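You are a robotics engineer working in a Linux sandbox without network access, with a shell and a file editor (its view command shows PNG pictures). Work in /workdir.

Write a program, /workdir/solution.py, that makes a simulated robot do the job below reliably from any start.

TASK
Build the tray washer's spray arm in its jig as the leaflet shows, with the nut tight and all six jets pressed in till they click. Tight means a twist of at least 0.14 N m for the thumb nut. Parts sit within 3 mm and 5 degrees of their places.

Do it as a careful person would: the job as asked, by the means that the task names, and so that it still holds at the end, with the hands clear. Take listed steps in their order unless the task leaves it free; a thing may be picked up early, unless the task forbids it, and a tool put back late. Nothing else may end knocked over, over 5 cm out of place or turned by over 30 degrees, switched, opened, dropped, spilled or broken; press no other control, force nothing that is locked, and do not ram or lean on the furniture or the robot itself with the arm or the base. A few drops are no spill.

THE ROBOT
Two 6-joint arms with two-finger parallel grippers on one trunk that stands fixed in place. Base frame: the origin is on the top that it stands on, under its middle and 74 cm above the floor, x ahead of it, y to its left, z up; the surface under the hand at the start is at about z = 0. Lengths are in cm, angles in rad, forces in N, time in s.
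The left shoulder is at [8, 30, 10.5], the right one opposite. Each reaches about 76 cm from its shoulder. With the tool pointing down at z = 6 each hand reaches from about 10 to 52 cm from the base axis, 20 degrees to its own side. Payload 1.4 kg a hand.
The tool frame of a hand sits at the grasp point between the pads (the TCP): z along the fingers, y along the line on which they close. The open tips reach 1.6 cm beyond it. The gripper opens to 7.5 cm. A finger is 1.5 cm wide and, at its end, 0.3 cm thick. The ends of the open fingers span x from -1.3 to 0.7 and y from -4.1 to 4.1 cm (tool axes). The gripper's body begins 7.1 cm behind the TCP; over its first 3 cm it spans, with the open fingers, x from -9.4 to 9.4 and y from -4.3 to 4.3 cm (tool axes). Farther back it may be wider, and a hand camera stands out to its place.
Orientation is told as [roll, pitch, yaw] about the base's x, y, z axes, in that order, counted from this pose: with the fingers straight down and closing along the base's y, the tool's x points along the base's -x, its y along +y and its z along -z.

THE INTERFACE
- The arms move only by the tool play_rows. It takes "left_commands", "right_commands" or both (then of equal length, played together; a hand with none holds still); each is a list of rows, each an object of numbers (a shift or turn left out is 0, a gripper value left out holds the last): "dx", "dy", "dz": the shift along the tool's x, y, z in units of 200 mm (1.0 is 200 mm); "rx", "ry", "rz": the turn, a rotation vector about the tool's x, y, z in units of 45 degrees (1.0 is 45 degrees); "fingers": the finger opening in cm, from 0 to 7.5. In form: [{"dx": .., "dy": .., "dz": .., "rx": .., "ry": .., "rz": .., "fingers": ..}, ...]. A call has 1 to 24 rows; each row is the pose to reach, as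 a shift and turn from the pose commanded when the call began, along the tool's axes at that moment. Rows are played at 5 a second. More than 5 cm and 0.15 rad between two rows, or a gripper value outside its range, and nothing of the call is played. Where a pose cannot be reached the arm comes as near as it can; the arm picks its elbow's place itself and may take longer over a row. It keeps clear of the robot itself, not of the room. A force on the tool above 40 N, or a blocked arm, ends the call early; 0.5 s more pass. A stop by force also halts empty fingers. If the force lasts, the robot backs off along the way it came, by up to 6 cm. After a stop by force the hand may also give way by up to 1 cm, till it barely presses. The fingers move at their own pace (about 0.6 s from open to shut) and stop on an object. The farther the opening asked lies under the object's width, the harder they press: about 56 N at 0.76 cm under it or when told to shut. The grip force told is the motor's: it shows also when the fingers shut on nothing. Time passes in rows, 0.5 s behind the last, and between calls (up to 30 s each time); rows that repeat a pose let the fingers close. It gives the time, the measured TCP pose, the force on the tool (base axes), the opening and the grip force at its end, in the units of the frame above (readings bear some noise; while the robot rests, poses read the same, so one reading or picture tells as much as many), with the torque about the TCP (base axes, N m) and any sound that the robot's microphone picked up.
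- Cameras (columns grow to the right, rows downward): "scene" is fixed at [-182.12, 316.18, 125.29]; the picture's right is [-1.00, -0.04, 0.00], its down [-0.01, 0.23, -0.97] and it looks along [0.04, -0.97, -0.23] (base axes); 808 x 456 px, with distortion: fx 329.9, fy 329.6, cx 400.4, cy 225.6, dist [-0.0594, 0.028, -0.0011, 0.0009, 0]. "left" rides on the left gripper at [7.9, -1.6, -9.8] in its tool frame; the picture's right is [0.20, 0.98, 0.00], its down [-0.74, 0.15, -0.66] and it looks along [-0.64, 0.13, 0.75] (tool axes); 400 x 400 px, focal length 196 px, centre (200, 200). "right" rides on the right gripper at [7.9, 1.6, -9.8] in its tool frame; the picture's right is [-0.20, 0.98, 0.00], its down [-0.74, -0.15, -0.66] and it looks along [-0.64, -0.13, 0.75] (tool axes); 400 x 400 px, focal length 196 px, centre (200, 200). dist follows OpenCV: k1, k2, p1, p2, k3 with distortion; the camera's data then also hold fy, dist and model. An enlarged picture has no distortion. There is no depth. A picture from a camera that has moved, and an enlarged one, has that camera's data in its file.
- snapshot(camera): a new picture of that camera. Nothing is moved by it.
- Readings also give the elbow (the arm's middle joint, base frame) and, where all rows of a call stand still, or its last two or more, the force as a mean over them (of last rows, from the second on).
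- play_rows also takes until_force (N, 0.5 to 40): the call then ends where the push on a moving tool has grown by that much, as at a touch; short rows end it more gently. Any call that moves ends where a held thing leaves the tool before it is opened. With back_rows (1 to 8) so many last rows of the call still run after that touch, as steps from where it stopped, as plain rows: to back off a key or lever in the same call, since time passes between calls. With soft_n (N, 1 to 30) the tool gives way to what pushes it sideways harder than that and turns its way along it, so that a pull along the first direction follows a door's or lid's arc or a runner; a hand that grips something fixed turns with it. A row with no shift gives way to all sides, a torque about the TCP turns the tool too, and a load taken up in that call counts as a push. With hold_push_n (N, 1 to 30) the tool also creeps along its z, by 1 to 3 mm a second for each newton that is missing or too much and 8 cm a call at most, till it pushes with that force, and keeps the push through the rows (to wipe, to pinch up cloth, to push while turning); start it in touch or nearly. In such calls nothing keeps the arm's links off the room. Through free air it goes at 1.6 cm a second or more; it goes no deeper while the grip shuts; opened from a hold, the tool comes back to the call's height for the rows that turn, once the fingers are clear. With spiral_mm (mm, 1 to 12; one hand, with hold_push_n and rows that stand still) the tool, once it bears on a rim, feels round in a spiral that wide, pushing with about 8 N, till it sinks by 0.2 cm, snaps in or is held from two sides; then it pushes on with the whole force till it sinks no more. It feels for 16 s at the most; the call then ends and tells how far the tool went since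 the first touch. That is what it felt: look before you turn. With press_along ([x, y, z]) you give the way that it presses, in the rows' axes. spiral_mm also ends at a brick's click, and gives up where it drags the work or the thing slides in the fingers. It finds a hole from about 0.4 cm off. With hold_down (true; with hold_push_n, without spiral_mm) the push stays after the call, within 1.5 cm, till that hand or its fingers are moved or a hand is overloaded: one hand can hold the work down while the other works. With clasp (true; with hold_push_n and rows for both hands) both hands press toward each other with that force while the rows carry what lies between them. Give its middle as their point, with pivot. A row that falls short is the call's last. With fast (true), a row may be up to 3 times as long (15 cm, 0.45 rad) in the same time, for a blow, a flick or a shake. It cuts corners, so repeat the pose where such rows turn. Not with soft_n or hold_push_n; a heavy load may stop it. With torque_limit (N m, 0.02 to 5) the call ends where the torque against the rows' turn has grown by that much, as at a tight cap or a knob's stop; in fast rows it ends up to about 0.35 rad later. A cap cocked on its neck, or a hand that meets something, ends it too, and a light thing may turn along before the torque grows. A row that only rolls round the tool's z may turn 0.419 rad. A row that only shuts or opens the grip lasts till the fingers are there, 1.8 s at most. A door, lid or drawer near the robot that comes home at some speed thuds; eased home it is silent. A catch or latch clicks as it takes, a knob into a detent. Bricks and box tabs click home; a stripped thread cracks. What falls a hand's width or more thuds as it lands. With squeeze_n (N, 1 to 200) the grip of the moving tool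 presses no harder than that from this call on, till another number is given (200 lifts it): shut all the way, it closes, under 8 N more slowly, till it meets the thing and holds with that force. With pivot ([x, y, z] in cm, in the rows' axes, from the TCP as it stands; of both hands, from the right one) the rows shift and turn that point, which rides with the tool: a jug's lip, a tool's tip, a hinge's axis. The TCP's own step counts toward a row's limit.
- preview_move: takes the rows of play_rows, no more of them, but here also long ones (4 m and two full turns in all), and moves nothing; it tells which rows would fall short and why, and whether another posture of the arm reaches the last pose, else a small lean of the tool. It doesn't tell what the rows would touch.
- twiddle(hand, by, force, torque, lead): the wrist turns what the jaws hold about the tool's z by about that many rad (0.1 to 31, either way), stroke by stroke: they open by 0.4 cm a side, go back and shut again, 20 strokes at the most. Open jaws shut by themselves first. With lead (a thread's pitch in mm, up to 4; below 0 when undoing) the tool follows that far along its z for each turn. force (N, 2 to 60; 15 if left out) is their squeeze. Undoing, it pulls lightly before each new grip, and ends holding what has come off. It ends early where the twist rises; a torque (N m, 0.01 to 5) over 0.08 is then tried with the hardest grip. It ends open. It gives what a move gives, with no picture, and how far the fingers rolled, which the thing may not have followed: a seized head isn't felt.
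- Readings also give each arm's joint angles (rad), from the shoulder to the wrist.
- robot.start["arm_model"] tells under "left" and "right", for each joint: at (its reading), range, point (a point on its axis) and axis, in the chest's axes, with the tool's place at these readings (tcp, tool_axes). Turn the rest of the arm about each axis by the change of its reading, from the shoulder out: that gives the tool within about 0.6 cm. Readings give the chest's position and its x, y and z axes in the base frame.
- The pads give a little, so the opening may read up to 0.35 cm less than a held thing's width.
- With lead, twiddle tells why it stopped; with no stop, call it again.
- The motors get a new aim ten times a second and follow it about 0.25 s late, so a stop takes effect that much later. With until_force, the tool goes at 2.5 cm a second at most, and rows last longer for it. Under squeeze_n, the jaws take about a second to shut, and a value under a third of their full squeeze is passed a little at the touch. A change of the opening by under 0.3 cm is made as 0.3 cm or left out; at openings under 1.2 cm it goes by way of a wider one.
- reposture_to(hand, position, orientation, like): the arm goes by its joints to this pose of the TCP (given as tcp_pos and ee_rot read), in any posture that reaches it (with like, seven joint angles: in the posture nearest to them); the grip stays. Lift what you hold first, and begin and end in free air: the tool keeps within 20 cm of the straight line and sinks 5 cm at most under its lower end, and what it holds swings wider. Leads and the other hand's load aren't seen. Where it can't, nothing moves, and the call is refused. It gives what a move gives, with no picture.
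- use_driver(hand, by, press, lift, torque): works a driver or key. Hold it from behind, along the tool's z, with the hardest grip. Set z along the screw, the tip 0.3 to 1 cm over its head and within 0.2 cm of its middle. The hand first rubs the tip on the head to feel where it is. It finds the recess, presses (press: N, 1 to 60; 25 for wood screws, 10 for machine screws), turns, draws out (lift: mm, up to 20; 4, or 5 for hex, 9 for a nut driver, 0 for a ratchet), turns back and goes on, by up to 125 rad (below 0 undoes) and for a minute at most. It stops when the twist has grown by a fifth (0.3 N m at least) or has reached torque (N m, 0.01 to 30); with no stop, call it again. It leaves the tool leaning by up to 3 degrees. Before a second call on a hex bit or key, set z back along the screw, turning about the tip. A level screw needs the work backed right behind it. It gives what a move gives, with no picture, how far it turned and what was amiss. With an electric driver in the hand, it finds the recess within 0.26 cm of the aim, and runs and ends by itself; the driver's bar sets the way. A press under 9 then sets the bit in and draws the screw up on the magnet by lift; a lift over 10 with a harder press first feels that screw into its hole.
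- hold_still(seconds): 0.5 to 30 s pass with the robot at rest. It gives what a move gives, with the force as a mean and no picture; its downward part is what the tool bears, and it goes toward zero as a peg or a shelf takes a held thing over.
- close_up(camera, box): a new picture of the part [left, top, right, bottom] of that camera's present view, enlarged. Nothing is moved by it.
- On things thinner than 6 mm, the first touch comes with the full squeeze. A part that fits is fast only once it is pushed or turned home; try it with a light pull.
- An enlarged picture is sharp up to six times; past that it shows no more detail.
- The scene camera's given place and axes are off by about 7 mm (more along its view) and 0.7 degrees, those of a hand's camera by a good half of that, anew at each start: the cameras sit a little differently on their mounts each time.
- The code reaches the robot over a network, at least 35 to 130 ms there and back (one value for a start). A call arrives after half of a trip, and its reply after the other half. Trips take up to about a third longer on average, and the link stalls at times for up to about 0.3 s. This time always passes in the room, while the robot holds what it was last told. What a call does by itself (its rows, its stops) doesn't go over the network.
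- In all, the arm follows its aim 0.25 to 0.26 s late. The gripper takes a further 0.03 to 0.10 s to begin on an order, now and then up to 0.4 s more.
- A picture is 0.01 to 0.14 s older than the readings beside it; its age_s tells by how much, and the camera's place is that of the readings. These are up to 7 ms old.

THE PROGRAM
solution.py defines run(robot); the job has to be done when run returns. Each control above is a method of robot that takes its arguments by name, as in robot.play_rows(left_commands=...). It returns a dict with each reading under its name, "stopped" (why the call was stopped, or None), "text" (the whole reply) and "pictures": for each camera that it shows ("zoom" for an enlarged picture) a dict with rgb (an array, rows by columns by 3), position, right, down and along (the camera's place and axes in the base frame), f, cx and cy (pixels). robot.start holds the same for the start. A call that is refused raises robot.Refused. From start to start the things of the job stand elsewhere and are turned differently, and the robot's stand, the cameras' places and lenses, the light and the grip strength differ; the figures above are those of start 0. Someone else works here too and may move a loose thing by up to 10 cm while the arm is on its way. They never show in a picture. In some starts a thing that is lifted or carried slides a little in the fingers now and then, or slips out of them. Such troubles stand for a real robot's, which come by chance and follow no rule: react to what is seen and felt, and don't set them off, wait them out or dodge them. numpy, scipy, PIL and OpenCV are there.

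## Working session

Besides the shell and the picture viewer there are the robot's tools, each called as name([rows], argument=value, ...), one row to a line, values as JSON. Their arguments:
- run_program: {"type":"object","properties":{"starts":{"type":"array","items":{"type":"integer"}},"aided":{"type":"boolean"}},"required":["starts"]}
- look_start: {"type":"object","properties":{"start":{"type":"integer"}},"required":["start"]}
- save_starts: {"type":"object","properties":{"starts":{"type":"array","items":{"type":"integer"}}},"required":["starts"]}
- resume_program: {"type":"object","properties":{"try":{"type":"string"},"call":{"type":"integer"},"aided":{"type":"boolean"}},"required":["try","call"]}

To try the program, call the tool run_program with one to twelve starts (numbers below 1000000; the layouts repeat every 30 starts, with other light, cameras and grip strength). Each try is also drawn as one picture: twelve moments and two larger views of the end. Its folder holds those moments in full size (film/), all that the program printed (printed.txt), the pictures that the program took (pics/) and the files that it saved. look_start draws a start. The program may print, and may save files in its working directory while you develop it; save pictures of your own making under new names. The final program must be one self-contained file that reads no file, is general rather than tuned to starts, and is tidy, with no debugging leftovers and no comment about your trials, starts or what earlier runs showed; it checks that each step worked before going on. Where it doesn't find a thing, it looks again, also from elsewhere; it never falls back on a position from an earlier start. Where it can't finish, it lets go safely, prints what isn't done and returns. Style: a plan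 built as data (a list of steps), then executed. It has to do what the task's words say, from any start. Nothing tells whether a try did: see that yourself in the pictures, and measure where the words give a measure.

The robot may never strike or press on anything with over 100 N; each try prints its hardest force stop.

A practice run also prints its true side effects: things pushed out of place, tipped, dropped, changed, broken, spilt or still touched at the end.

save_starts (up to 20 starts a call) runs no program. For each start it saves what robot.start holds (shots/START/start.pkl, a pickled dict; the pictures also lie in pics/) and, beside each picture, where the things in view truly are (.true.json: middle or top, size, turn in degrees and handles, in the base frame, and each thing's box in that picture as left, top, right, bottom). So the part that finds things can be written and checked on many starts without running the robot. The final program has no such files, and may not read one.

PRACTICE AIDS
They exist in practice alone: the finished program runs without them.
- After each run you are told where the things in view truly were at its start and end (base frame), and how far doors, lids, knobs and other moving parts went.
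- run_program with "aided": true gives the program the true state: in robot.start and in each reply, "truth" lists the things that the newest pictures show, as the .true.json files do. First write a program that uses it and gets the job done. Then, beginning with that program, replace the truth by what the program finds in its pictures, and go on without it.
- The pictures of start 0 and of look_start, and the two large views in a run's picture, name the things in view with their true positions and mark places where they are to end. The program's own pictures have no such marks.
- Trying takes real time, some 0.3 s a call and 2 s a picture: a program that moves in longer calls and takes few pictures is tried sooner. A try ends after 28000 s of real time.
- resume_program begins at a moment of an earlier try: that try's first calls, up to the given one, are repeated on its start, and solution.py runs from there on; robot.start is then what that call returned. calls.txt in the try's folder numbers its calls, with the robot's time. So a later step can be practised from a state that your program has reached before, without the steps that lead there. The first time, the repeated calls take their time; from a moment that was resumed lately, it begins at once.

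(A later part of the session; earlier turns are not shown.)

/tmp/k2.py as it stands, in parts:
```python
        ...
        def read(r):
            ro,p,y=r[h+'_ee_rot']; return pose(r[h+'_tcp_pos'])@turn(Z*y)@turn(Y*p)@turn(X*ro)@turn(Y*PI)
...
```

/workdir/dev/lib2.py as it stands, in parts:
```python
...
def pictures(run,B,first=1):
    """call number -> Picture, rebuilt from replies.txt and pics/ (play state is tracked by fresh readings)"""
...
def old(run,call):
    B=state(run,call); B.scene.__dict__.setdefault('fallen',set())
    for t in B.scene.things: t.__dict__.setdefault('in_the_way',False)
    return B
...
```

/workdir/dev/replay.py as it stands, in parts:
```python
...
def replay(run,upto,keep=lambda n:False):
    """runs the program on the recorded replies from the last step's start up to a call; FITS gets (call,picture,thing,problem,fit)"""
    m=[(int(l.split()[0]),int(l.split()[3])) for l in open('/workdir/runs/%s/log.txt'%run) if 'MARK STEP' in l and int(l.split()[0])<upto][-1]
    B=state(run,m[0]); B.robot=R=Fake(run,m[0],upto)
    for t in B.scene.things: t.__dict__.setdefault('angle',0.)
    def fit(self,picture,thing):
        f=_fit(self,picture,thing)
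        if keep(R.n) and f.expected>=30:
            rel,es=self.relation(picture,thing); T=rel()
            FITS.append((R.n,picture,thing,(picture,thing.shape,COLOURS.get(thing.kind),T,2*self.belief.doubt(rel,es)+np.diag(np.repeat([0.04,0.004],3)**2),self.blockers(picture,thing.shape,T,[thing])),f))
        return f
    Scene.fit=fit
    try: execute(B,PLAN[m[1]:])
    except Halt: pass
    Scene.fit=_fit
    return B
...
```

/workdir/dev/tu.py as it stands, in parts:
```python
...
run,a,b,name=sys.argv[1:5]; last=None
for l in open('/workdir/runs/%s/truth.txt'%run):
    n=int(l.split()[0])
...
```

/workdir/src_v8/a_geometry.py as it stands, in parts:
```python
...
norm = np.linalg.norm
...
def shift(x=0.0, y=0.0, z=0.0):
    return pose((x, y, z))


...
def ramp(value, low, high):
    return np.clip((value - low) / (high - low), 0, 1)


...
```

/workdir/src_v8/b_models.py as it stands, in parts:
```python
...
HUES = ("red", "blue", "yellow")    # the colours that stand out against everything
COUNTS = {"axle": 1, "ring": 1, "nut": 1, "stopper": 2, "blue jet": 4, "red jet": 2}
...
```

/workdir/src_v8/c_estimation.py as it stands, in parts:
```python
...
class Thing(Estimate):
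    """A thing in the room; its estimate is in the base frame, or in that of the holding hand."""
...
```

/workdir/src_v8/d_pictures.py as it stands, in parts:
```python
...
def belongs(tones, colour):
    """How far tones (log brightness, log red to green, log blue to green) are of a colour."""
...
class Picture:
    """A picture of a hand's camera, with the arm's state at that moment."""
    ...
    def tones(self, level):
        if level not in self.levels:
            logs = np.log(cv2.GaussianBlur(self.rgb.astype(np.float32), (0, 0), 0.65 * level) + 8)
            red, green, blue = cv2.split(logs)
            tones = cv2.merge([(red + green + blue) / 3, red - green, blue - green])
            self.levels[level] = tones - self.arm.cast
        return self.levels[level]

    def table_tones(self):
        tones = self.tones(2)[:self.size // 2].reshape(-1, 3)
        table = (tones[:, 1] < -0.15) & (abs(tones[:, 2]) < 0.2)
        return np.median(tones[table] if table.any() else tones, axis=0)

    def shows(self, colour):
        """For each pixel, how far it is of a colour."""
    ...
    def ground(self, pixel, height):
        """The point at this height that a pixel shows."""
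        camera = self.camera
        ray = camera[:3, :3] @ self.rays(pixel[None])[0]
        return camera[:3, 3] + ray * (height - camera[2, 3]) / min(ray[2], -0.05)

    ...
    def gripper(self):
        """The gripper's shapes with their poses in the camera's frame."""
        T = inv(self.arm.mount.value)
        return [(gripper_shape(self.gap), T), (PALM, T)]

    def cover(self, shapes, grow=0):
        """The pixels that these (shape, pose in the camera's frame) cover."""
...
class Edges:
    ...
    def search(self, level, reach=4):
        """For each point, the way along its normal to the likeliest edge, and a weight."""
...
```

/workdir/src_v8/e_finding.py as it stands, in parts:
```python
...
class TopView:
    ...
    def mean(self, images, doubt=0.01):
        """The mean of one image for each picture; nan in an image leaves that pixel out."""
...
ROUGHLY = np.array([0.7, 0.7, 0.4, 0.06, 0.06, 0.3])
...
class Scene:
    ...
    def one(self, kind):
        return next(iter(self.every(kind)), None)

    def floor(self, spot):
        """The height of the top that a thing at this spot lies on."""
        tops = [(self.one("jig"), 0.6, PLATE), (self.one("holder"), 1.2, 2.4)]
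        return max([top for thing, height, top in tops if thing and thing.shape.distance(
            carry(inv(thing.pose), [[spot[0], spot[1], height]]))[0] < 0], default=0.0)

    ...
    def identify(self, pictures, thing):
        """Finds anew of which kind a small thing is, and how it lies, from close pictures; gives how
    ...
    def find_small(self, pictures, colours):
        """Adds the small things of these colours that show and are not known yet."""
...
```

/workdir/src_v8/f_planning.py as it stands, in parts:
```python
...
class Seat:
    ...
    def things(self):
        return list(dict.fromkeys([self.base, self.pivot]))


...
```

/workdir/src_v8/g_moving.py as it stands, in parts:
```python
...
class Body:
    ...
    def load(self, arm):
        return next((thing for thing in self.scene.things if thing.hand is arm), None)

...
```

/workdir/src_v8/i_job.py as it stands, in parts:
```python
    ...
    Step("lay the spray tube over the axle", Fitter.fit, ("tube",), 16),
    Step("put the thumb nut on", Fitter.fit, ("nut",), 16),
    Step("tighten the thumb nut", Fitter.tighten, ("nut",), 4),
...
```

```bash
cd /workdir && cat > /tmp/t3.py <<'E'
exec(open('/workdir/dev/lib2.py').read())
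say=lambda *a:0
import pickle
data=[]
for f in sorted(glob.glob('/workdir/runs/0[34][1789]_start*/log.txt')):
    run=f.split('/')[-2]
    if run<'037': continue
    L=open(f).read().split('\n')
    marks={int(l.split()[3]):int(l.split()[0]) for l in L if 'MARK STEP' in l}
    if 5 not in marks: continue
    try: B=old(run,marks[5])
    except Exception as e: continue
    sc=B.scene; P=pictures(run,B)
    # zooms at which the nut was identified
    for i,l in enumerate(L):
        w=l.split()
        if w and "['nut" in l and marks[5]<int(w[0])<marks.get(6,9999) and int(w[0]) in P and P[int(w[0])].enlarged:
            q=re.search(r"'(nut\d) ([\d.]+)",l); p=P[int(w[0])]
            t=p.tones(1); c=p.size//2; r=int(p.size*.17)
            yy,xx=np.ogrid[:p.size,:p.size]; d=np.hypot(yy-c,xx-c); m=(d<r)&(d>r*.55)
            tt=p.table_tones()
            print(run,w[0],q[1],q[2],'nut',np.median(t[m],0)-(tt[0],0,0),'table',tt,'black %.2f'%p.shows('black')[m].mean())
E
timeout 550 python /tmp/t3.py | awk '{print}' | cut -c1-150 | sort -k6,6 | awk 'NR%1==0' | head -90
```

```text
038_start40 665 nut1 0.89 nut [ 0.14 -0.25  0.03] table [ 4.38 -0.25  0.03] black 0.27
038_start40 710 nut1 0.87 nut [ 0.1  -0.25  0.03] table [ 4.24 -0.25  0.03] black 0.35
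038_start40 748 nut1 0.85 nut [ 0.02 -0.27  0.03] table [ 4.26 -0.26  0.03] black 0.25
038_start49 470 nut1 0.00 nut [ 0.36  0.01 -0.07] table [ 4.61 -0.29  0.03] black 0.00
038_start49 473 nut1 0.00 nut [ 0.74  0.   -0.06] table [ 3.59 -0.21 -0.02] black 0.00
038_start65 621 nut1 0.00 nut [ 0.04 -0.22  0.01] table [ 4.38 -0.24  0.02] black 0.07
038_start65 644 nut1 0.00 nut [ 0.82  0.01 -0.05] table [ 3.97 -0.21  0.  ] black 0.00
038_start65 649 nut1 0.00 nut [ 0.29  0.01 -0.08] table [ 4.01 -0.22 -0.02] black 0.05
041_start100 254 nut1 0.00 nut [ 0.05 -0.27  0.03] table [ 4.45 -0.28  0.02] black 0.00
041_start63 258 nut1 0.25 nut [ 0.   -0.02 -0.  ] table [ 4.22 -0.23  0.02] black 0.16
038_start49 407 nut1 0.00 nut [-0.   -0.29  0.03] table [ 4.54 -0.3   0.03] black 0.00
037_start45 308 nut1 0.00 nut [-0.01 -0.31  0.03] table [ 4.37 -0.3   0.03] black 0.00
041_start51 248 nut1 0.00 nut [-0.02 -0.28  0.03] table [ 4.7  -0.27  0.03] black 0.00
041_start55 271 nut1 0.00 nut [-0.03 -0.42  0.03] table [ 4.62 -0.41  0.03] black 0.00
041_start55 317 nut1 0.00 nut [-0.03 -0.11  0.  ] table [ 4.62 -0.32  0.03] black 0.15
041_start63 278 nut0 0.54 nut [-0.03 -0.02 -0.  ] table [ 4.18 -0.23  0.02] black 0.30
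038_start65 618 nut1 0.50 nut [-0.04 -0.13 -0.03] table [ 4.34 -0.24  0.01] black 0.16
038_start65 569 nut1 0.00 nut [-0.08  0.01 -0.03] table [ 4.41 -0.23  0.02] black 0.16
038_start49 410 nut1 0.00 nut [-0.17 -0.05  0.02] table [ 4.48 -0.29  0.03] black 0.07
041_start51 251 nut0 0.51 nut [-0.26 -0.01  0.  ] table [ 4.4  -0.21  0.01] black 0.33
041_start63 265 nut1 0.00 nut [-0.28 -0.02  0.  ] table [ 4.09 -0.26  0.02] black 0.32
038_start65 577 nut1 0.27 nut [-0.29 -0.01 -0.01] table [ 4.46 -0.26  0.02] black 0.38
039_start22 288 nut0 0.70 nut [-0.3  -0.01  0.  ] table [ 4.55 -0.22  0.02] black 0.46
041_start52 291 nut1 0.00 nut [-0.32 -0.   -0.  ] table [ 4.22 -0.22  0.02] black 0.46
038_start49 480 nut2 0.06 nut [-0.33  0.21 -0.85] table [ 4.51 -0.23  0.05] black 0.03
038_start65 566 nut1 0.00 nut [-0.33 -0.   -0.02] table [ 4.28 -0.25  0.01] black 0.47
038_start65 591 nut0 0.68 nut [-0.35  0.   -0.02] table [ 4.44 -0.24  0.02] black 0.62
038_start65 581 nut1 0.32 nut [-0.38 -0.1  -0.  ] table [ 4.23 -0.26  0.01] black 0.42
041_start55 304 nut1 0.28 nut [-0.38 -0.11  0.01] table [ 4.71 -0.32  0.02] black 0.59
038_start66 533 nut2 0.65 nut [-0.43 -0.01 -0.  ] table [ 4.37 -0.25  0.02] black 0.77
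039_start27 244 nut0 0.83 nut [-0.44  0.   -0.02] table [ 4.89 -0.24  0.02] black 0.87
041_start100 261 nut0 0.66 nut [-0.44 -0.01 -0.01] table [ 4.3  -0.24  0.02] black 0.76
037_start44 224 nut0 0.66 nut [-0.45 -0.01  0.01] table [ 4.09 -0.26  0.02] black 0.94
041_start100 266 nut0 0.70 nut [-0.46 -0.   -0.  ] table [ 4.48 -0.24  0.02] black 0.95
041_start58 239 nut0 0.73 nut [-0.46 -0.   -0.  ] table [ 4.42 -0.23  0.02] black 0.86
038_start46 683 nut2 0.77 nut [-0.47 -0.   -0.  ] table [ 4.68 -0.21  0.03] black 0.68
038_start49 526 nut0 0.78 nut [-0.47 -0.03  0.01] table [ 4.83 -0.25  0.03] black 0.67
039_start25 278 nut0 0.69 nut [-0.47 -0.04  0.05] table [ 4.48 -0.25  0.03] black 0.85
037_start41 327 nut0 0.76 nut [-0.51 -0.03  0.02] table [ 4.45 -0.27  0.02] black 0.95
038_start65 588 nut0 0.72 nut [-0.51  0.01 -0.02] table [ 4.48 -0.27  0.02] black 1.00
038_start49 516 nut1 0.47 nut [-0.53 -0.   -0.  ] table [ 4.95 -0.19  0.02] black 0.66
039_start29 299 nut0 0.77 nut [-0.53 -0.05  0.04] table [ 4.54 -0.27  0.04] black 0.92
041_start57 286 nut0 0.79 nut [-0.53 -0.01 -0.  ] table [ 4.7  -0.23  0.02] black 0.87
039_start28 286 nut0 0.77 nut [-0.54 -0.   -0.01] table [ 4.48 -0.26  0.02] black 0.96
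038_start40 548 nut0 0.71 nut [-0.55 -0.03  0.02] table [ 4.24 -0.26  0.02] black 0.95
039_start70 260 nut0 0.67 nut [-0.55 -0.02  0.03] table [ 4.42 -0.26  0.02] black 0.96
038_start40 551 nut0 0.72 nut [-0.59 -0.02  0.01] table [ 4.21 -0.29  0.02] black 0.87
037_start36 298 nut0 0.74 nut [-0.6  -0.02  0.03] table [ 4.49 -0.26  0.03] black 0.92
037_start40 254 nut0 0.69 nut [-0.6  -0.03  0.02] table [ 4.27 -0.26  0.02] black 0.87
038_start40 575 nut2 0.74 nut [-0.6  -0.04  0.02] table [ 4.27 -0.24  0.02] black 0.70
038_start65 683 nut0 0.79 nut [-0.6  -0.01 -0.04] table [ 4.75 -0.29  0.04] black 0.90
038_start66 617 nut0 0.75 nut [-0.6  -0.01 -0.02] table [ 4.51 -0.28  0.03] black 0.92
038_start49 444 nut0 0.70 nut [-0.61 -0.02  0.04] table [ 4.64 -0.28  0.03] black 0.94
039_start70 263 nut0 0.74 nut [-0.61 -0.02  0.01] table [ 4.45 -0.3   0.03] black 0.87
041_start55 307 nut1 0.40 nut [-0.61 -0.15  0.04] table [ 4.5  -0.39  0.04] black 0.74
038_start49 530 nut0 0.64 nut [-0.62 -0.04  0.03] table [ 4.78 -0.29  0.05] black 0.98
038_start66 529 nut2 0.66 nut [-0.63 -0.    0.  ] table [ 4.4  -0.26  0.02] black 0.94
038_start66 495 nut0 0.67 nut [-0.65 -0.01  0.  ] table [ 4.4  -0.27  0.03] black 0.87
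039_start73 274 nut0 0.62 nut [-0.65 -0.01  0.  ] table [ 4.52 -0.26  0.03] black 1.00
041_start53 251 nut0 0.72 nut [-0.65 -0.    0.  ] table [ 4.6  -0.25  0.02] black 0.98
039_start23 239 nut0 0.70 nut [-0.66 -0.01  0.  ] table [ 4.43 -0.25  0.02] black 0.99
041_start55 349 nut0 0.50 nut [-0.66 -0.14  0.03] table [ 4.55 -0.38  0.03] black 0.74
038_start66 498 nut0 0.77 nut [-0.67 -0.01  0.  ] table [ 4.39 -0.31  0.03] black 0.88
039_start22 281 nut0 0.63 nut [-0.68 -0.03  0.  ] table [ 4.47 -0.27  0.03] black 1.00
039_start23 243 nut0 0.71 nut [-0.68 -0.01  0.  ] table [ 4.39 -0.31  0.03] black 0.88
037_start47 220 nut0 0.64 nut [-0.69 -0.01 -0.  ] table [ 4.47 -0.25  0.02] black 0.99
038_start40 579 nut2 0.66 nut [-0.69 -0.02  0.01] table [ 4.4  -0.27  0.02] black 0.94
039_start21 258 nut0 0.67 nut [-0.69 -0.01  0.02] table [ 4.73 -0.25  0.03] black 1.00
041_start54 217 nut0 0.70 nut [-0.69 -0.02  0.  ] table [ 4.51 -0.26  0.03] black 0.99
038_start61 623 nut0 0.66 nut [-0.7  -0.   -0.03] table [ 4.61 -0.27  0.03] black 0.99
038_start65 678 nut0 0.82 nut [-0.7  -0.01 -0.02] table [ 4.7  -0.24  0.03] black 0.78
039_start24 254 nut0 0.67 nut [-0.7  -0.02  0.02] table [ 4.51 -0.26  0.03] black 0.98
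039_start29 295 nut0 0.66 nut [-0.71 -0.01  0.02] table [ 4.8  -0.26  0.03] black 1.00
041_start52 297 nut0 0.59 nut [-0.71 -0.21  0.01] table [ 4.52 -0.31  0.02] black 0.43
041_start53 255 nut0 0.73 nut [-0.71 -0.01 -0.  ] table [ 4.46 -0.31  0.03] black 0.86
041_start59 307 nut0 0.84 nut [-0.71  0.02  0.02] table [ 4.57 -0.27  0.04] black 0.92
041_start59 304 nut0 0.73 nut [-0.72  0.03  0.01] table [ 4.59 -0.24  0.03] black 1.00
039_start21 262 nut0 0.79 nut [-0.73 -0.04  0.04] table [ 4.79 -0.28  0.03] black 0.91
041_start63 268 nut1 0.46 nut [-0.73 -0.18  0.02] table [ 4.31 -0.26  0.03] black 0.43
038_start65 722 nut0 0.68 nut [-0.74 -0.02  0.01] table [ 4.69 -0.26  0.04] black 1.00
038_start40 622 nut1 0.65 nut [-0.76 -0.21  0.  ] table [ 4.39 -0.26  0.03] black 0.36
038_start46 586 nut0 0.63 nut [-0.77 -0.02  0.  ] table [ 4.66 -0.27  0.03] black 0.96
038_start65 726 nut0 0.70 nut [-0.77 -0.02 -0.01] table [ 4.71 -0.32  0.04] black 0.87
039_start24 258 nut0 0.81 nut [-0.77 -0.02  0.01] table [ 4.6  -0.28  0.03] black 0.91
041_start54 221 nut0 0.80 nut [-0.78 -0.01  0.01] table [ 4.47 -0.28  0.03] black 0.93
041_start58 243 nut0 0.75 nut [-0.78 -0.01  0.01] table [ 4.5  -0.29  0.03] black 0.90
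037_start33 277 nut0 0.66 nut [-0.79 -0.04  0.  ] table [ 4.75 -0.3   0.03] black 0.99
038_start40 794 nut0 0.63 nut [-0.79 -0.05  0.02] table [ 4.47 -0.28  0.03] black 0.69
038_start40 797 nut0 0.83 nut [-0.79 -0.01 -0.  ] table [ 4.48 -0.3   0.03] black 0.91
041_start55 314 nut0 0.48 nut [-0.79 -0.15  0.04] table [ 4.6  -0.39  0.04] black 0.76
```

```bash
cd /workdir && cat > /tmp/t4.py <<'E'
exec(open('/workdir/dev/lib2.py').read())
say=lambda *a:0
rows=[]
for f in sorted(glob.glob('/workdir/runs/0[34][1789]_start*/log.txt')):
    run=f.split('/')[-2]
    if run<'037': continue
    try: B=old(run,56)
    except Exception as e: continue
    P=pictures(run,B) if False else None
    for a in B.arms:
        files=sorted(glob.glob('/workdir/runs/%s/pics/*_%s.png'%(run,a.name)),key=lambda f:int(os.path.basename(f).split('_')[0]))[:12]
        c0=a.cast.copy(); a.cast[:]=0; T=[];F=[]
        for fl in files:
            J=json.load(open(fl[:-3]+'json')); J['rgb']=cv2.imread(fl)[:,:,::-1]; p=Picture(a,J); p.gap=7.5
            T.append(p.table_tones()[1:]-(-0.29,0.03)); m=p.cover([p.gripper()[0]]); m=cv2.erode(m.astype(np.uint8),np.ones((7,7)))>0
            F.append(np.median(p.tones(2)[m],0)[1:])
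        rows.append((np.abs(T[0]).max(),run,a.name[0],c0[1:],T[0],np.median(T,0),np.median(F,0)))
rows.sort(key=lambda r:-r[0])
for r in rows[:16]+rows[-4:]: print(r[1],r[2],'used',r[3],'start',r[4],'survey',r[5],'fingers',r[6])
A=np.array([np.r_[r[4],r[5],r[6]] for r in rows]); print(len(A),A.mean(0),A.std(0)); print(np.corrcoef(A.T).round(2))
E
timeout 550 python /tmp/t4.py
```

```text
041_start55 r used [-0.08  0.07] start [-0.19  0.07] survey [-0.18  0.07] fingers [-0.21  0.07]
039_start25 l used [ 0.08 -0.08] start [ 0.09 -0.13] survey [ 0.09 -0.12] fingers [ 0.07 -0.14]
041_start56 l used [ 0.08 -0.08] start [ 0.12 -0.12] survey [ 0.12 -0.12] fingers [ 0.11 -0.13]
041_start59 r used [ 0.08 -0.07] start [ 0.11 -0.07] survey [ 0.12 -0.06] fingers [ 0.11 -0.08]
037_start44 l used [ 0.08 -0.07] start [ 0.1  -0.07] survey [ 0.1  -0.07] fingers [ 0.09 -0.09]
041_start52 l used [ 0.08 -0.08] start [ 0.08 -0.09] survey [ 0.08 -0.09] fingers [ 0.05 -0.1 ]
041_start63 l used [ 0.08 -0.03] start [ 0.09 -0.03] survey [ 0.07 -0.03] fingers [ 0.03 -0.04]
039_start70 l used [ 0.08 -0.05] start [ 0.09 -0.05] survey [ 0.08 -0.05] fingers [ 0.07 -0.06]
039_start27 l used [ 0.08 -0.08] start [ 0.08 -0.08] survey [ 0.09 -0.08] fingers [ 0.05 -0.09]
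037_start41 r used [ 0.02 -0.08] start [ 0.02 -0.08] survey [ 0.02 -0.08] fingers [-0.  -0.1]
039_start25 r used [ 0.05 -0.08] start [ 0.05 -0.08] survey [ 0.06 -0.08] fingers [ 0.04 -0.09]
037_start41 l used [ 0.07 -0.08] start [ 0.07 -0.08] survey [ 0.07 -0.08] fingers [ 0.05 -0.1 ]
037_start45 l used [ 0.07 -0.08] start [ 0.07 -0.08] survey [ 0.07 -0.08] fingers [ 0.04 -0.09]
037_start33 l used [ 0.08 -0.01] start [ 0.08 -0.01] survey [ 0.07 -0.01] fingers [ 0.03 -0.02]
039_start21 l used [ 0.07 -0.05] start [ 0.07 -0.05] survey [ 0.07 -0.05] fingers [ 0.06 -0.06]
039_start26 r used [ 0.05 -0.07] start [ 0.05 -0.07] survey [ 0.06 -0.07] fingers [ 0.04 -0.09]
038_start43 r used [0.01 0.  ] start [0.01 0.  ] survey [0.02 0.  ] fingers [-0.   -0.01]
039_start20 r used [0.   0.01] start [0.   0.01] survey [0.01 0.  ] fingers [-0.01 -0.01]
041_start59 l used [ 0.01 -0.  ] start [ 0.01 -0.  ] survey [ 0.01 -0.  ] fingers [-0.02 -0.01]
038_start66 l used [ 0. -0.] start [ 0. -0.] survey [-0. -0.] fingers [-0.02 -0.01]
96 [ 0.03 -0.02  0.03 -0.02  0.01 -0.03] [0.04 0.04 0.04 0.04 0.04 0.04]
[[ 1.   -0.74  0.98 -0.73  0.96 -0.73]
 [-0.74  1.   -0.75  1.   -0.76  1.  ]
 [ 0.98 -0.75  1.   -0.75  0.98 -0.75]
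 [-0.73  1.   -0.75  1.   -0.77  1.  ]
 [ 0.96 -0.76  0.98 -0.77  1.   -0.77]
 [-0.73  1.   -0.75  1.   -0.77  1.  ]]
```

```bash
cd /workdir && cat > /tmp/t5.py <<'E'
exec(open('/workdir/dev/lib2.py').read())
import sys
LOG=[]
say=lambda *a:LOG.append(a)
LIM=[0.2,0.45]
def shows(self, colour):
    share = belongs(self.tones(1), colour)
    if colour in ("white", "black"):
        brighter = self.tones(1)[..., 0] - self.table_tones()[0]
        share = share * (ramp(brighter,.2,.45) if colour == "white" else ramp(-brighter, *LIM))
        for other in HUES:
            share = share * (1 - belongs(self.tones(1), other))
    return share
Picture.shows=shows
runs=[f.split('/')[-2] for f in sorted(glob.glob('/workdir/runs/0[34][1789]_start*/log.txt')) if f.split('/')[-2]>'037']
for run in runs[int(sys.argv[1])::2]:
    B=old(run,56); sc=B.scene; P=pictures(run,B)
    pics=[p for n,p in P.items() if n<=56 and not p.enlarged]
    for a in B.arms:
        fl='/workdir/runs/%s/pics/000_%s.png'%(run,a.name); J=json.load(open(fl[:-3]+'json')); J['rgb']=cv2.imread(fl)[:,:,::-1]
        c0=a.cast.copy(); a.cast[:]=0; p=Picture(a,J); p.gap=7.5
        a.cast[1:]=np.median(p.tones(2)[p.cover(p.gripper()[:1])],0)[1:]+(0.025,0.012); dc=a.cast-c0
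    nut=sc.one('nut'); at=nut.middle if nut else np.zeros(3); out=[]
    for lim in ((.2,.45),(-.35,.15),(-.3,-.05)):
        LIM[:]=lim; sc.things=[t for t in sc.things if t.kind!='nut']; LOG.clear()
        COUNTS['nut']=2; sc.find_small(pics,['black']); COUNTS['nut']=1
        r=[l for l in LOG if l[0]=='#']
        out.append(' '.join('%s%.2f/%.2f'%('*' if norm(l[2][:2]-at[:2])<2 else '',l[3],l[5]) for l in r[:3]).ljust(32))
    print(run[1:],dc[1:],'|'.join(out),flush=True)
E
(timeout 570 python /tmp/t5.py 0 > /tmp/o0 2>&1 &  timeout 570 python /tmp/t5.py 1 > /tmp/o1 2>&1; wait); cat /tmp/o0 /tmp/o1 | cut -c1-135
```

```text
37_start3 [-0.02  0.  ] *0.72/0.86 0.25/0.32 0.22/0.34  |*0.71/0.86 0.25/0.32 0.22/0.34  |*0.70/0.86 0.27/0.10 0.25/0.32  
37_start36 [ 0.02 -0.  ] *0.79/0.74 0.19/0.00            |*0.80/0.75 0.28/0.25 0.25/0.30  |*0.80/0.75 0.32/0.31 0.28/0.26  
37_start39 [0.01 0.  ] *0.78/0.79 0.34/0.23 0.31/0.22  |*0.78/0.80 0.24/0.54            |*0.78/0.80 0.25/0.35            
37_start41 [ 0.   -0.01] *0.36/0.55 0.24/0.41            |*0.34/0.55 0.25/0.36            |0.42/0.24 *0.34/0.55 0.28/0.28  
37_start43 [0.02 0.  ] *0.77/0.46 0.17/0.00 0.17/0.00  |*0.77/0.47 0.38/0.28 0.29/0.25  |*0.77/0.47 0.42/0.36            
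37_start45 [ 0.02 -0.  ] *0.77/0.75 0.51/0.47            |*0.78/0.75 0.47/0.45            |*0.78/0.75 0.47/0.45            
38_start40 [ 0.02 -0.  ] *0.81/0.77 0.22/0.00 0.18/0.00  |*0.82/0.79 0.30/0.26 0.22/0.23  |*0.82/0.79 0.26/0.26 0.20/0.23  
38_start46 [0.01 0.  ] *0.72/0.67 0.28/0.57            |*0.73/0.68 0.32/0.56            |*0.73/0.68 0.32/0.56            
38_start49 [0.01 0.  ] *0.76/0.70                      |*0.77/0.72 0.27/0.45            |*0.77/0.72 0.31/0.40            
38_start61 [ 0.01 -0.  ] *0.79/0.73 0.22/0.00 0.15/0.00  |*0.81/0.74 0.26/0.40            |*0.81/0.74 0.29/0.36            
38_start64 [0.02 0.  ] *0.72/0.30 *0.39/0.28 0.38/0.43 |*0.73/0.30 0.45/0.47 0.41/0.43  |*0.73/0.30 0.45/0.47 0.41/0.43  
38_start66 [0.02 0.  ] *0.80/0.79 0.20/0.00 0.17/0.00  |*0.80/0.80 0.56/0.33 0.28/0.34  |*0.80/0.80 0.56/0.33 0.28/0.34  
39_start20 [0.01 0.  ] *0.76/0.70 0.22/0.27 0.18/0.53  |*0.76/0.70 0.45/0.32 0.29/0.32  |*0.76/0.70 0.45/0.32 0.29/0.30  
39_start22 [0.01 0.  ] *0.76/0.45 0.20/0.00 0.19/0.66  |*0.76/0.47 0.24/0.54            |*0.76/0.47 0.29/0.16 0.23/0.50  
39_start24 [ 0.01 -0.  ] *0.80/0.81 0.15/0.00            |*0.80/0.82 0.49/0.15 0.28/0.32  |*0.80/0.82 0.51/0.18 0.29/0.35  
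39_start26 [ 0.03 -0.  ] *0.79/0.63 0.42/0.00 0.23/0.00  |*0.80/0.63 0.38/0.00 0.28/0.24  |*0.80/0.63 0.37/0.00 0.27/0.26  
39_start28 [ 0.02 -0.  ] *0.76/0.41 0.24/0.34 0.17/0.00  |*0.76/0.41 0.42/0.39            |*0.76/0.41 0.45/0.47            
39_start70 [ 0.02 -0.  ] *0.80/0.72 0.25/0.00 0.23/0.51  |*0.80/0.75 0.30/0.52            |*0.80/0.75 0.30/0.53            
41_start100 [ 0.02 -0.  ] *0.80/0.75 0.25/0.46            |*0.80/0.76 0.28/0.41            |*0.80/0.76 0.28/0.41            
41_start51 [ 0.01 -0.  ] *0.79/0.70 0.22/0.00 0.20/0.00  |*0.80/0.71 0.34/0.27 0.29/0.21  |*0.80/0.71 0.33/0.25 0.27/0.29  
41_start53 [ 0.02 -0.  ] *0.77/0.75 0.15/0.00 0.15/0.00  |*0.78/0.77 0.33/0.31 0.31/0.41  |*0.78/0.77 0.41/0.26 0.33/0.42  
41_start55 [-0.11  0.01] *0.71/0.83 0.27/0.64            |*0.79/0.84 0.39/0.39            |*0.79/0.84 0.42/0.37            
41_start57 [0.01 0.  ] *0.78/0.73 0.35/0.65            |*0.78/0.73 0.48/0.65            |*0.78/0.73 0.48/0.65            
41_start59 [ 0.06 -0.  ] *0.81/0.86                      |*0.81/0.86 0.30/0.00 0.19/0.00  |*0.81/0.86 0.36/0.00 0.23/0.00  
37_start33 [-0.01  0.01] *0.73/0.83 0.33/0.44            |*0.73/0.84 0.34/0.43            |*0.73/0.84 0.33/0.43            
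37_start37 [0.02 0.  ] *0.77/0.75                      |*0.75/0.74 0.31/0.32 0.19/0.51  |*0.75/0.74 0.31/0.35 0.23/0.22  
37_start40 [ 0.02 -0.  ] *0.81/0.78 0.27/0.33 0.21/0.00  |*0.81/0.80 0.32/0.26 0.26/0.38  |*0.81/0.80 0.26/0.29 0.25/0.38  
37_start42 [0.02 0.  ] *0.69/0.85 0.21/0.45            |*0.79/0.85 0.40/0.43            |*0.79/0.86 0.41/0.42            
37_start44 [0.02 0.  ] *0.77/0.64 0.21/0.00 0.17/0.38  |*0.78/0.68 0.22/0.00 0.20/0.50  |*0.78/0.68 0.24/0.26 0.22/0.00  
37_start47 [ 0.02 -0.  ] *0.81/0.81                      |*0.81/0.82 0.20/0.29            |*0.81/0.82 0.19/0.26 0.16/0.00  
38_start43 [0.02 0.  ] *0.78/0.45 0.18/0.00 0.17/0.49  |*0.78/0.48 0.37/0.28 0.24/0.30  |*0.78/0.48 0.39/0.27 0.37/0.37  
38_start48 [0.02 0.  ] *0.79/0.69 0.27/0.31 0.20/0.37  |*0.80/0.71 0.39/0.29 0.32/0.47  |*0.80/0.71 0.39/0.31 0.32/0.47  
38_start60 [ 0.01 -0.  ] *0.77/0.76 0.31/0.50            |*0.77/0.80 0.35/0.48            |*0.77/0.80 0.35/0.49            
38_start62 [ 0.01 -0.  ] *0.74/0.72 0.43/0.30 0.22/0.00  |*0.74/0.69 0.40/0.32 0.25/0.42  |*0.74/0.69 0.40/0.32 0.30/0.21  
38_start65 [0.02 0.  ] *0.78/0.78 0.20/0.00 0.19/0.53  |*0.77/0.78 0.24/0.40            |*0.77/0.78 0.24/0.40            
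38_start68 [-0.    0.01] *0.76/0.71 0.23/0.50            |*0.76/0.76 0.28/0.20 0.24/0.00  |*0.76/0.76 0.29/0.00 0.26/0.20  
39_start21 [0.02 0.01] *0.79/0.68                      |*0.80/0.70 0.31/0.30 0.27/0.26  |*0.80/0.70 0.29/0.34 0.28/0.29  
39_start23 [0.02 0.01] *0.79/0.77                      |*0.79/0.79 0.26/0.27 0.16/0.00  |*0.79/0.79 0.29/0.40            
39_start25 [0.02 0.  ] *0.78/0.83 0.37/0.20 0.27/0.26  |*0.81/0.84 0.32/0.30 0.30/0.50  |*0.81/0.84 0.32/0.29 0.31/0.40  
39_start27 [-0. -0.] *0.80/0.78                      |*0.80/0.79 0.32/0.45            |*0.80/0.79 0.37/0.38            
39_start29 [0.03 0.  ] *0.80/0.82                      |*0.80/0.82 0.33/0.28 0.21/0.29  |*0.80/0.82 0.41/0.30 0.26/0.30  
39_start73 [ 0.02 -0.  ] *0.78/0.49 0.18/0.00 0.18/0.00  |*0.78/0.50 0.49/0.54            |*0.78/0.50 0.52/0.54            
41_start50 [0.   0.01] *0.76/0.64 0.17/0.54            |*0.77/0.63 0.24/0.31 0.21/0.17  |*0.77/0.63 0.25/0.31 0.24/0.19  
41_start52 [ 0.01 -0.  ] *0.77/0.68 0.46/0.39            |*0.77/0.67 0.43/0.25 0.38/0.39  |*0.77/0.68 0.48/0.26 0.42/0.22  
41_start54 [0.01 0.  ] *0.80/0.82 0.38/0.47            |*0.80/0.82 0.30/0.47            |*0.80/0.82 0.29/0.47            
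41_start56 [ 0.02 -0.  ] *0.79/0.56 0.46/0.58            |*0.80/0.53 0.44/0.58            |*0.80/0.53 0.42/0.58            
41_start58 [ 0.02 -0.  ] *0.75/0.54 0.29/0.33 0.18/0.00  |*0.74/0.54 0.30/0.38            |*0.74/0.54 0.35/0.38            
41_start63 [-0.01  0.  ] *0.73/0.83 0.27/0.32 0.24/0.38  |*0.73/0.83 0.31/0.28 0.24/0.39  |*0.72/0.83 0.34/0.10 0.33/0.16  
```

```bash
cd /workdir && cat > /tmp/t6.py <<'E'
exec(open('/workdir/dev/lib2.py').read())
import sys
LOG=[]
say=lambda *a:LOG.append(a)
LIM=[0.2,0.45]
def shows(self, colour):
    share = belongs(self.tones(1), colour)
    if colour in ("white", "black"):
        brighter = self.tones(1)[..., 0] - self.table_tones()[0]
        share = share * (ramp(brighter,.2,.45) if colour == "white" else ramp(-brighter, *LIM))
        for other in HUES:
            share = share * (1 - belongs(self.tones(1), other))
    return share
Picture.shows=shows
runs=[f.split('/')[-2] for f in sorted(glob.glob('/workdir/runs/0[34][1789]_start*/truth.txt')) if f.split('/')[-2]>'037']
for run in runs[int(sys.argv[1])::2]:
    L=open('/workdir/runs/%s/log.txt'%run).read().split('\n')
    marks={int(l.split()[3]):int(l.split()[0]) for l in L if 'MARK STEP' in l}
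    if 5 not in marks: continue
    B=old(run,marks[5]); sc=B.scene; P=pictures(run,B); sc.fallen.add('nut')
    for a in B.arms:
        fl='/workdir/runs/%s/pics/000_%s.png'%(run,a.name); J=json.load(open(fl[:-3]+'json')); J['rgb']=cv2.imread(fl)[:,:,::-1]
        a.cast[:]=0; p=Picture(a,J); p.gap=7.5
        a.cast[1:]=np.median(p.tones(2)[p.cover(p.gripper()[:1])],0)[1:]+(0.01,0.012)
    TR={}
    for l in open('/workdir/runs/%s/truth.txt'%run):
        n=int(l.split()[0])
        if marks[5]<=n<marks.get(6,9999):
            for t in eval(l[l.index('['):]):
                if t[0]=='thumb nut': TR[n]=t
    sc.things=[t for t in sc.things if t.kind!='nut']
    for l in L:
        w=l.split()
        if w and "['nut" in l and int(w[0]) in TR and int(w[0]) in P and P[int(w[0])].enlarged:
            n=int(w[0]); p=P[n]; t=TR[n]
            g=p.ground(np.array([p.size/2]*2),t[1][2])
            if norm(g[:2]-t[1][:2])>2.5: continue
            out=[]
            for lim in ((.2,.45),(-.35,.15),(-.45,-.15)):
                LIM[:]=lim; th=Thing(sc.belief,'nut',shift(g[0],g[1],sc.floor(g)),ROUGHLY); sc.things.append(th); LOG.clear()
                keep=[(e,e.value) for e in sc.belief.estimates]; C=sc.belief.covariance.copy()
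                q=sc.identify([p],th); out.append('r%d q%.2f %s'%(th.rest,q,LOG[0][1][0][3:9] if LOG else '      ')); sc.things.pop()
                for e,v in keep: e.value=v
                sc.belief.covariance=C
            print(run[1:],n,'z%.1f tilt%d'%(t[1][2],t[3]),' | '.join(out),flush=True)
E
(timeout 570 python /tmp/t6.py 0 > /tmp/o0 2>&1 &  timeout 570 python /tmp/t6.py 1 > /tmp/o1 2>&1; wait); cat /tmp/o0 /tmp/o1 | wc -l;  cat /tmp/o0 /tmp/o1 | awk '$6<"q0.80" || $5!=$10 || $5!=$15 || $11<"q0.80" || $16<"q0.80"' | cut -c1-135
```

```text
81
37_start3 352 z0.8 tilt0 r0 q0.77 0 0.75 | r0 q0.76 0 0.75 | r0 q0.76 0 0.75
37_start36 298 z0.8 tilt0 r0 q0.73 0 0.73 | r0 q0.73 0 0.71 | r0 q0.73 0 0.71
37_start39 286 z0.8 tilt0 r0 q0.68 0 0.66 | r0 q0.68 0 0.67 | r0 q0.68 0 0.67
37_start41 327 z0.8 tilt0 r0 q0.78 0 0.76 | r0 q0.78 0 0.76 | r0 q0.78 0 0.76
37_start45 315 z0.8 tilt0 r0 q0.76 0 0.76 | r0 q0.77 0 0.76 | r0 q0.77 0 0.76
38_start40 548 z0.8 tilt0 r0 q0.71 0 0.70 | r0 q0.71 0 0.70 | r0 q0.72 0 0.70
38_start40 551 z0.8 tilt0 r0 q0.75 0 0.73 | r0 q0.74 0 0.72 | r0 q0.74 0 0.72
38_start40 622 z1.5 tilt90 r1 q0.69 1 0.63 | r1 q0.68 1 0.63 | r1 q0.68 1 0.63
38_start40 626 z1.5 tilt90 r1 q0.68 1 0.62 | r1 q0.67 1 0.66 | r1 q0.67 1 0.66
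38_start40 669 z1.5 tilt90 r1 q0.78 1 0.74 | r1 q0.78 1 0.74 | r1 q0.78 1 0.74
38_start40 714 z1.5 tilt90 r1 q0.78 1 0.74 | r1 q0.78 1 0.73 | r1 q0.78 1 0.73
38_start40 794 z0.8 tilt0 r0 q0.67 0 0.64 | r0 q0.67 0 0.64 | r0 q0.67 0 0.64
38_start46 586 z0.8 tilt0 r0 q0.65 0 0.63 | r0 q0.65 0 0.63 | r0 q0.65 0 0.63
38_start46 591 z0.8 tilt0 r0 q0.65 0 0.69 | r0 q0.65 0 0.65 | r0 q0.65 0 0.66
38_start46 646 z0.8 tilt180 r0 q0.34 0 0.36 | r2 q0.50 2 0.30 | r2 q0.40 2 0.21
38_start46 658 z0.8 tilt180 r2 q0.83 2 0.62 | r2 q0.74 2 0.87 | r2 q0.74 2 0.88
38_start46 688 z0.8 tilt180 r0 q0.62 0 0.60 | r0 q0.61 0 0.63 | r0 q0.61 0 0.63
38_start49 439 z0.8 tilt0 r0 q0.69 0 0.67 | r0 q0.69 0 0.67 | r0 q0.69 0 0.67
38_start49 444 z0.8 tilt0 r0 q0.72 0 0.70 | r0 q0.72 0 0.70 | r0 q0.72 0 0.70
38_start61 591 z0.8 tilt0 r0 q0.73 0 0.69 | r0 q0.72 0 0.70 | r0 q0.72 0 0.70
38_start61 623 z0.8 tilt0 r0 q0.69 0 0.68 | r0 q0.69 0 0.67 | r0 q0.69 0 0.67
38_start66 495 z0.8 tilt0 r0 q0.70 0 0.67 | r0 q0.69 0 0.68 | r0 q0.69 0 0.68
38_start66 498 z0.8 tilt0 r0 q0.78 0 0.75 | r0 q0.78 0 0.76 | r0 q0.78 0 0.76
38_start66 573 z1.5 tilt90 r1 q0.75 1 0.72 | r1 q0.74 1 0.71 | r1 q0.74 1 0.71
38_start66 577 z1.5 tilt90 r1 q0.66 1 0.60 | r1 q0.65 1 0.63 | r1 q0.65 1 0.63
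38_start66 614 z0.8 tilt0 r0 q0.67 0 0.65 | r0 q0.66 0 0.65 | r0 q0.66 0 0.65
38_start66 617 z0.8 tilt0 r0 q0.75 0 0.73 | r0 q0.76 0 0.74 | r0 q0.76 0 0.74
41_start100 261 z0.8 tilt0 r0 q0.67 0 0.64 | r0 q0.66 0 0.65 | r0 q0.67 0 0.66
41_start100 266 z0.8 tilt0 r0 q0.71 0 0.71 | r0 q0.71 0 0.71 | r0 q0.71 0 0.71
41_start51 251 z0.8 tilt0 r1 q0.54 1 0.39 | r0 q0.82 0 0.82 | r0 q0.82 0 0.81
41_start53 251 z0.8 tilt0 r0 q0.71 0 0.69 | r0 q0.71 0 0.70 | r0 q0.71 0 0.70
41_start53 255 z0.8 tilt0 r0 q0.72 0 0.70 | r0 q0.71 0 0.70 | r0 q0.71 0 0.70
41_start55 304 z0.8 tilt0 r0 q0.73 0 0.61 | r0 q0.73 0 0.72 | r0 q0.74 0 0.76
41_start55 307 z0.8 tilt0 r0 q0.70 0 0.70 | r0 q0.71 0 0.70 | r0 q0.71 0 0.70
41_start55 314 z0.8 tilt0 r0 q0.70 0 0.68 | r0 q0.69 0 0.68 | r0 q0.69 0 0.68
41_start55 317 z0.8 tilt0 r1 q0.36 1 0.00 | r0 q0.68 0 0.58 | r0 q0.69 0 0.67
41_start55 346 z0.8 tilt0 r0 q0.68 0 0.66 | r0 q0.67 0 0.66 | r0 q0.67 0 0.66
41_start55 349 z0.8 tilt0 r0 q0.62 0 0.57 | r0 q0.62 0 0.57 | r0 q0.62 0 0.56
41_start57 286 z0.8 tilt0 r0 q0.77 0 0.79 | r0 q0.77 0 0.76 | r0 q0.77 0 0.76
41_start57 292 z0.8 tilt0 r0 q0.73 0 0.73 | r0 q0.72 0 0.73 | r0 q0.72 0 0.73
41_start59 304 z0.8 tilt0 r0 q0.69 0 0.61 | r0 q0.68 0 0.61 | r0 q0.68 0 0.61
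41_start59 307 z0.8 tilt0 r0 q0.79 0 0.78 | r0 q0.80 0 0.79 | r0 q0.80 0 0.79
37_start33 277 z0.8 tilt0 r0 q0.78 0 0.78 | r0 q0.78 0 0.78 | r0 q0.78 0 0.78
37_start37 224 z0.8 tilt0 r0 q0.69 0 0.67 | r0 q0.69 0 0.68 | r0 q0.69 0 0.68
37_start40 254 z0.8 tilt0 r0 q0.71 0 0.69 | r0 q0.71 0 0.68 | r0 q0.71 0 0.69
37_start42 261 z0.8 tilt0 r0 q0.69 0 0.67 | r0 q0.69 0 0.67 | r0 q0.69 0 0.67
37_start44 224 z0.8 tilt0 r0 q0.68 0 0.65 | r0 q0.68 0 0.66 | r0 q0.68 0 0.66
37_start47 220 z0.8 tilt0 r0 q0.65 0 0.64 | r0 q0.66 0 0.64 | r0 q0.66 0 0.64
38_start65 566 z0.8 tilt0 r0 q0.60 1 0.00 | r0 q0.73 0 0.72 | r0 q0.73 0 0.73
38_start65 569 z0.8 tilt0 r1 q0.47 1 0.00 | r0 q0.81 0 0.79 | r0 q0.81 0 0.80
38_start65 577 z0.8 tilt0 r0 q0.75 0 0.47 | r0 q0.76 0 0.76 | r0 q0.76 0 0.76
38_start65 581 z0.8 tilt0 r1 q0.40 1 0.24 | r0 q0.78 0 0.74 | r0 q0.78 0 0.75
38_start65 588 z0.8 tilt0 r0 q0.73 0 0.72 | r0 q0.74 0 0.73 | r0 q0.74 0 0.73
38_start65 591 z0.8 tilt0 r0 q0.74 0 0.59 | r0 q0.74 0 0.68 | r0 q0.74 0 0.69
38_start65 722 z0.8 tilt0 r0 q0.71 0 0.69 | r0 q0.71 0 0.69 | r0 q0.71 0 0.69
38_start65 726 z0.8 tilt0 r0 q0.76 0 0.74 | r0 q0.76 0 0.74 | r0 q0.76 0 0.74
41_start52 291 z0.8 tilt0 r0 q0.58 1 0.00 | r0 q0.78 0 0.79 | r0 q0.78 0 0.79
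41_start54 217 z0.8 tilt0 r0 q0.73 0 0.71 | r0 q0.74 0 0.70 | r0 q0.73 0 0.71
41_start56 271 z0.8 tilt0 r0 q0.66 0 0.64 | r0 q0.66 0 0.64 | r0 q0.66 0 0.64
41_start56 274 z0.8 tilt0 r0 q0.67 0 0.64 | r0 q0.67 0 0.64 | r0 q0.67 0 0.64
41_start58 239 z0.8 tilt0 r0 q0.73 0 0.71 | r0 q0.73 0 0.73 | r0 q0.73 0 0.73
41_start58 243 z0.8 tilt0 r0 q0.75 0 0.72 | r0 q0.75 0 0.72 | r0 q0.75 0 0.72
41_start63 252 z0.8 tilt0 r0 q0.76 0 0.75 | r0 q0.77 0 0.76 | r0 q0.77 0 0.76
41_start63 258 z0.8 tilt0 r1 q0.36 1 0.00 | r0 q0.72 0 0.69 | r0 q0.72 0 0.71
41_start63 265 z0.8 tilt0 r1 q0.49 1 0.00 | r0 q0.76 0 0.75 | r0 q0.76 0 0.76
41_start63 268 z0.8 tilt0 r0 q0.73 0 0.59 | r0 q0.73 0 0.67 | r0 q0.73 0 0.67
41_start63 275 z0.8 tilt0 r0 q0.74 0 0.72 | r0 q0.74 0 0.72 | r0 q0.74 0 0.72
41_start63 278 z0.8 tilt0 r1 q0.42 1 0.00 | r0 q0.77 0 0.74 | r0 q0.77 0 0.76
```

```bash
cd /workdir && cat runs/*/replies.txt | grep -oE "\{'(left|right)_commands': [0-9]+|hand out of reach[^(]*\(row [0-9]+" | grep -B1 "out of reach" | grep -v "^--" | paste - - | sed -E "s/\{'(left|right)_commands': /n=/; s/hand out of reach, approached as far as the arm can://" | sort | uniq -c | sort -rn | head -40 | column -c 200; grep -h "^738 " runs/041_start54/replies.txt | grep -oE "left_joint angles: [^|]*|left_tcp_pos: [^|]*"
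```

```text
left_tcp_pos: [4.18, 13.4, 44.26] 
left_joint angles: [1.464, -0.946, 0.0, 1.681, 0.845, 1.501, 0.588] bash: column: command not found
```

```bash
cd /workdir && cat runs/*/replies.txt | grep -oE "\{'(left|right)_commands': [0-9]+|hand out of reach[^(]*\(row [0-9]+" | grep -B1 "out of reach" | grep -v "^--" | paste - - | sed -E "s/\{'(left|right)_commands': /n=/; s/hand out of reach, approached as far as the arm can://" | sort | uniq -c | sort -rn | head -40 | tr -s ' \t' ' ' | tr '\n' ';'
```

```text
 449 n=2 row 1 (row 1; 71 n=3 row 1 (row 1; 36 n=4 row 1 (row 1; 19 n=3 row 2 (row 2; 14 n=22 row 1 (row 1; 13 n=5 row 1 (row 1; 6 n=4 row 2 (row 2; 6 n=22 row 2 (row 2; 6 n=12 row 1 (row 1; 4 n=6 row 5 (row 5; 4 n=6 row 1 (row 1; 4 n=4 row 3 (row 3; 3 n=6 row 4 (row 4; 3 n=6 row 3 (row 3; 3 n=6 row 2 (row 2; 3 n=5 row 2 (row 2; 2 n=22 row 9 (row 9; 2 n=22 row 20 (row 20; 2 n=17 row 14 (row 14; 2 n=13 row 12 (row 12; 2 n=13 row 1 (row 1; 2 n=11 row 10 (row 10; 2 n=11 row 1 (row 1; 2 n=10 row 1 (row 1; 1 n=8 row 5 (row 5; 1 n=8 row 1 (row 1; 1 n=7 row 1 (row 1; 1 n=22 row 8 (row 8; 1 n=22 row 5 (row 5; 1 n=22 row 4 (row 4; 1 n=22 row 19 (row 19; 1 n=22 row 18 (row 18; 1 n=22 row 14 (row 14; 1 n=21 row 20 (row 20; 1 n=20 row 5 (row 5; 1 n=2 row 2 (row 2; 1 n=15 row 14 (row 14; 1 n=14 row 13 (row 13; 1 n=13 row 2 (row 2; 1 n=10 row 5 (row 5;
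```

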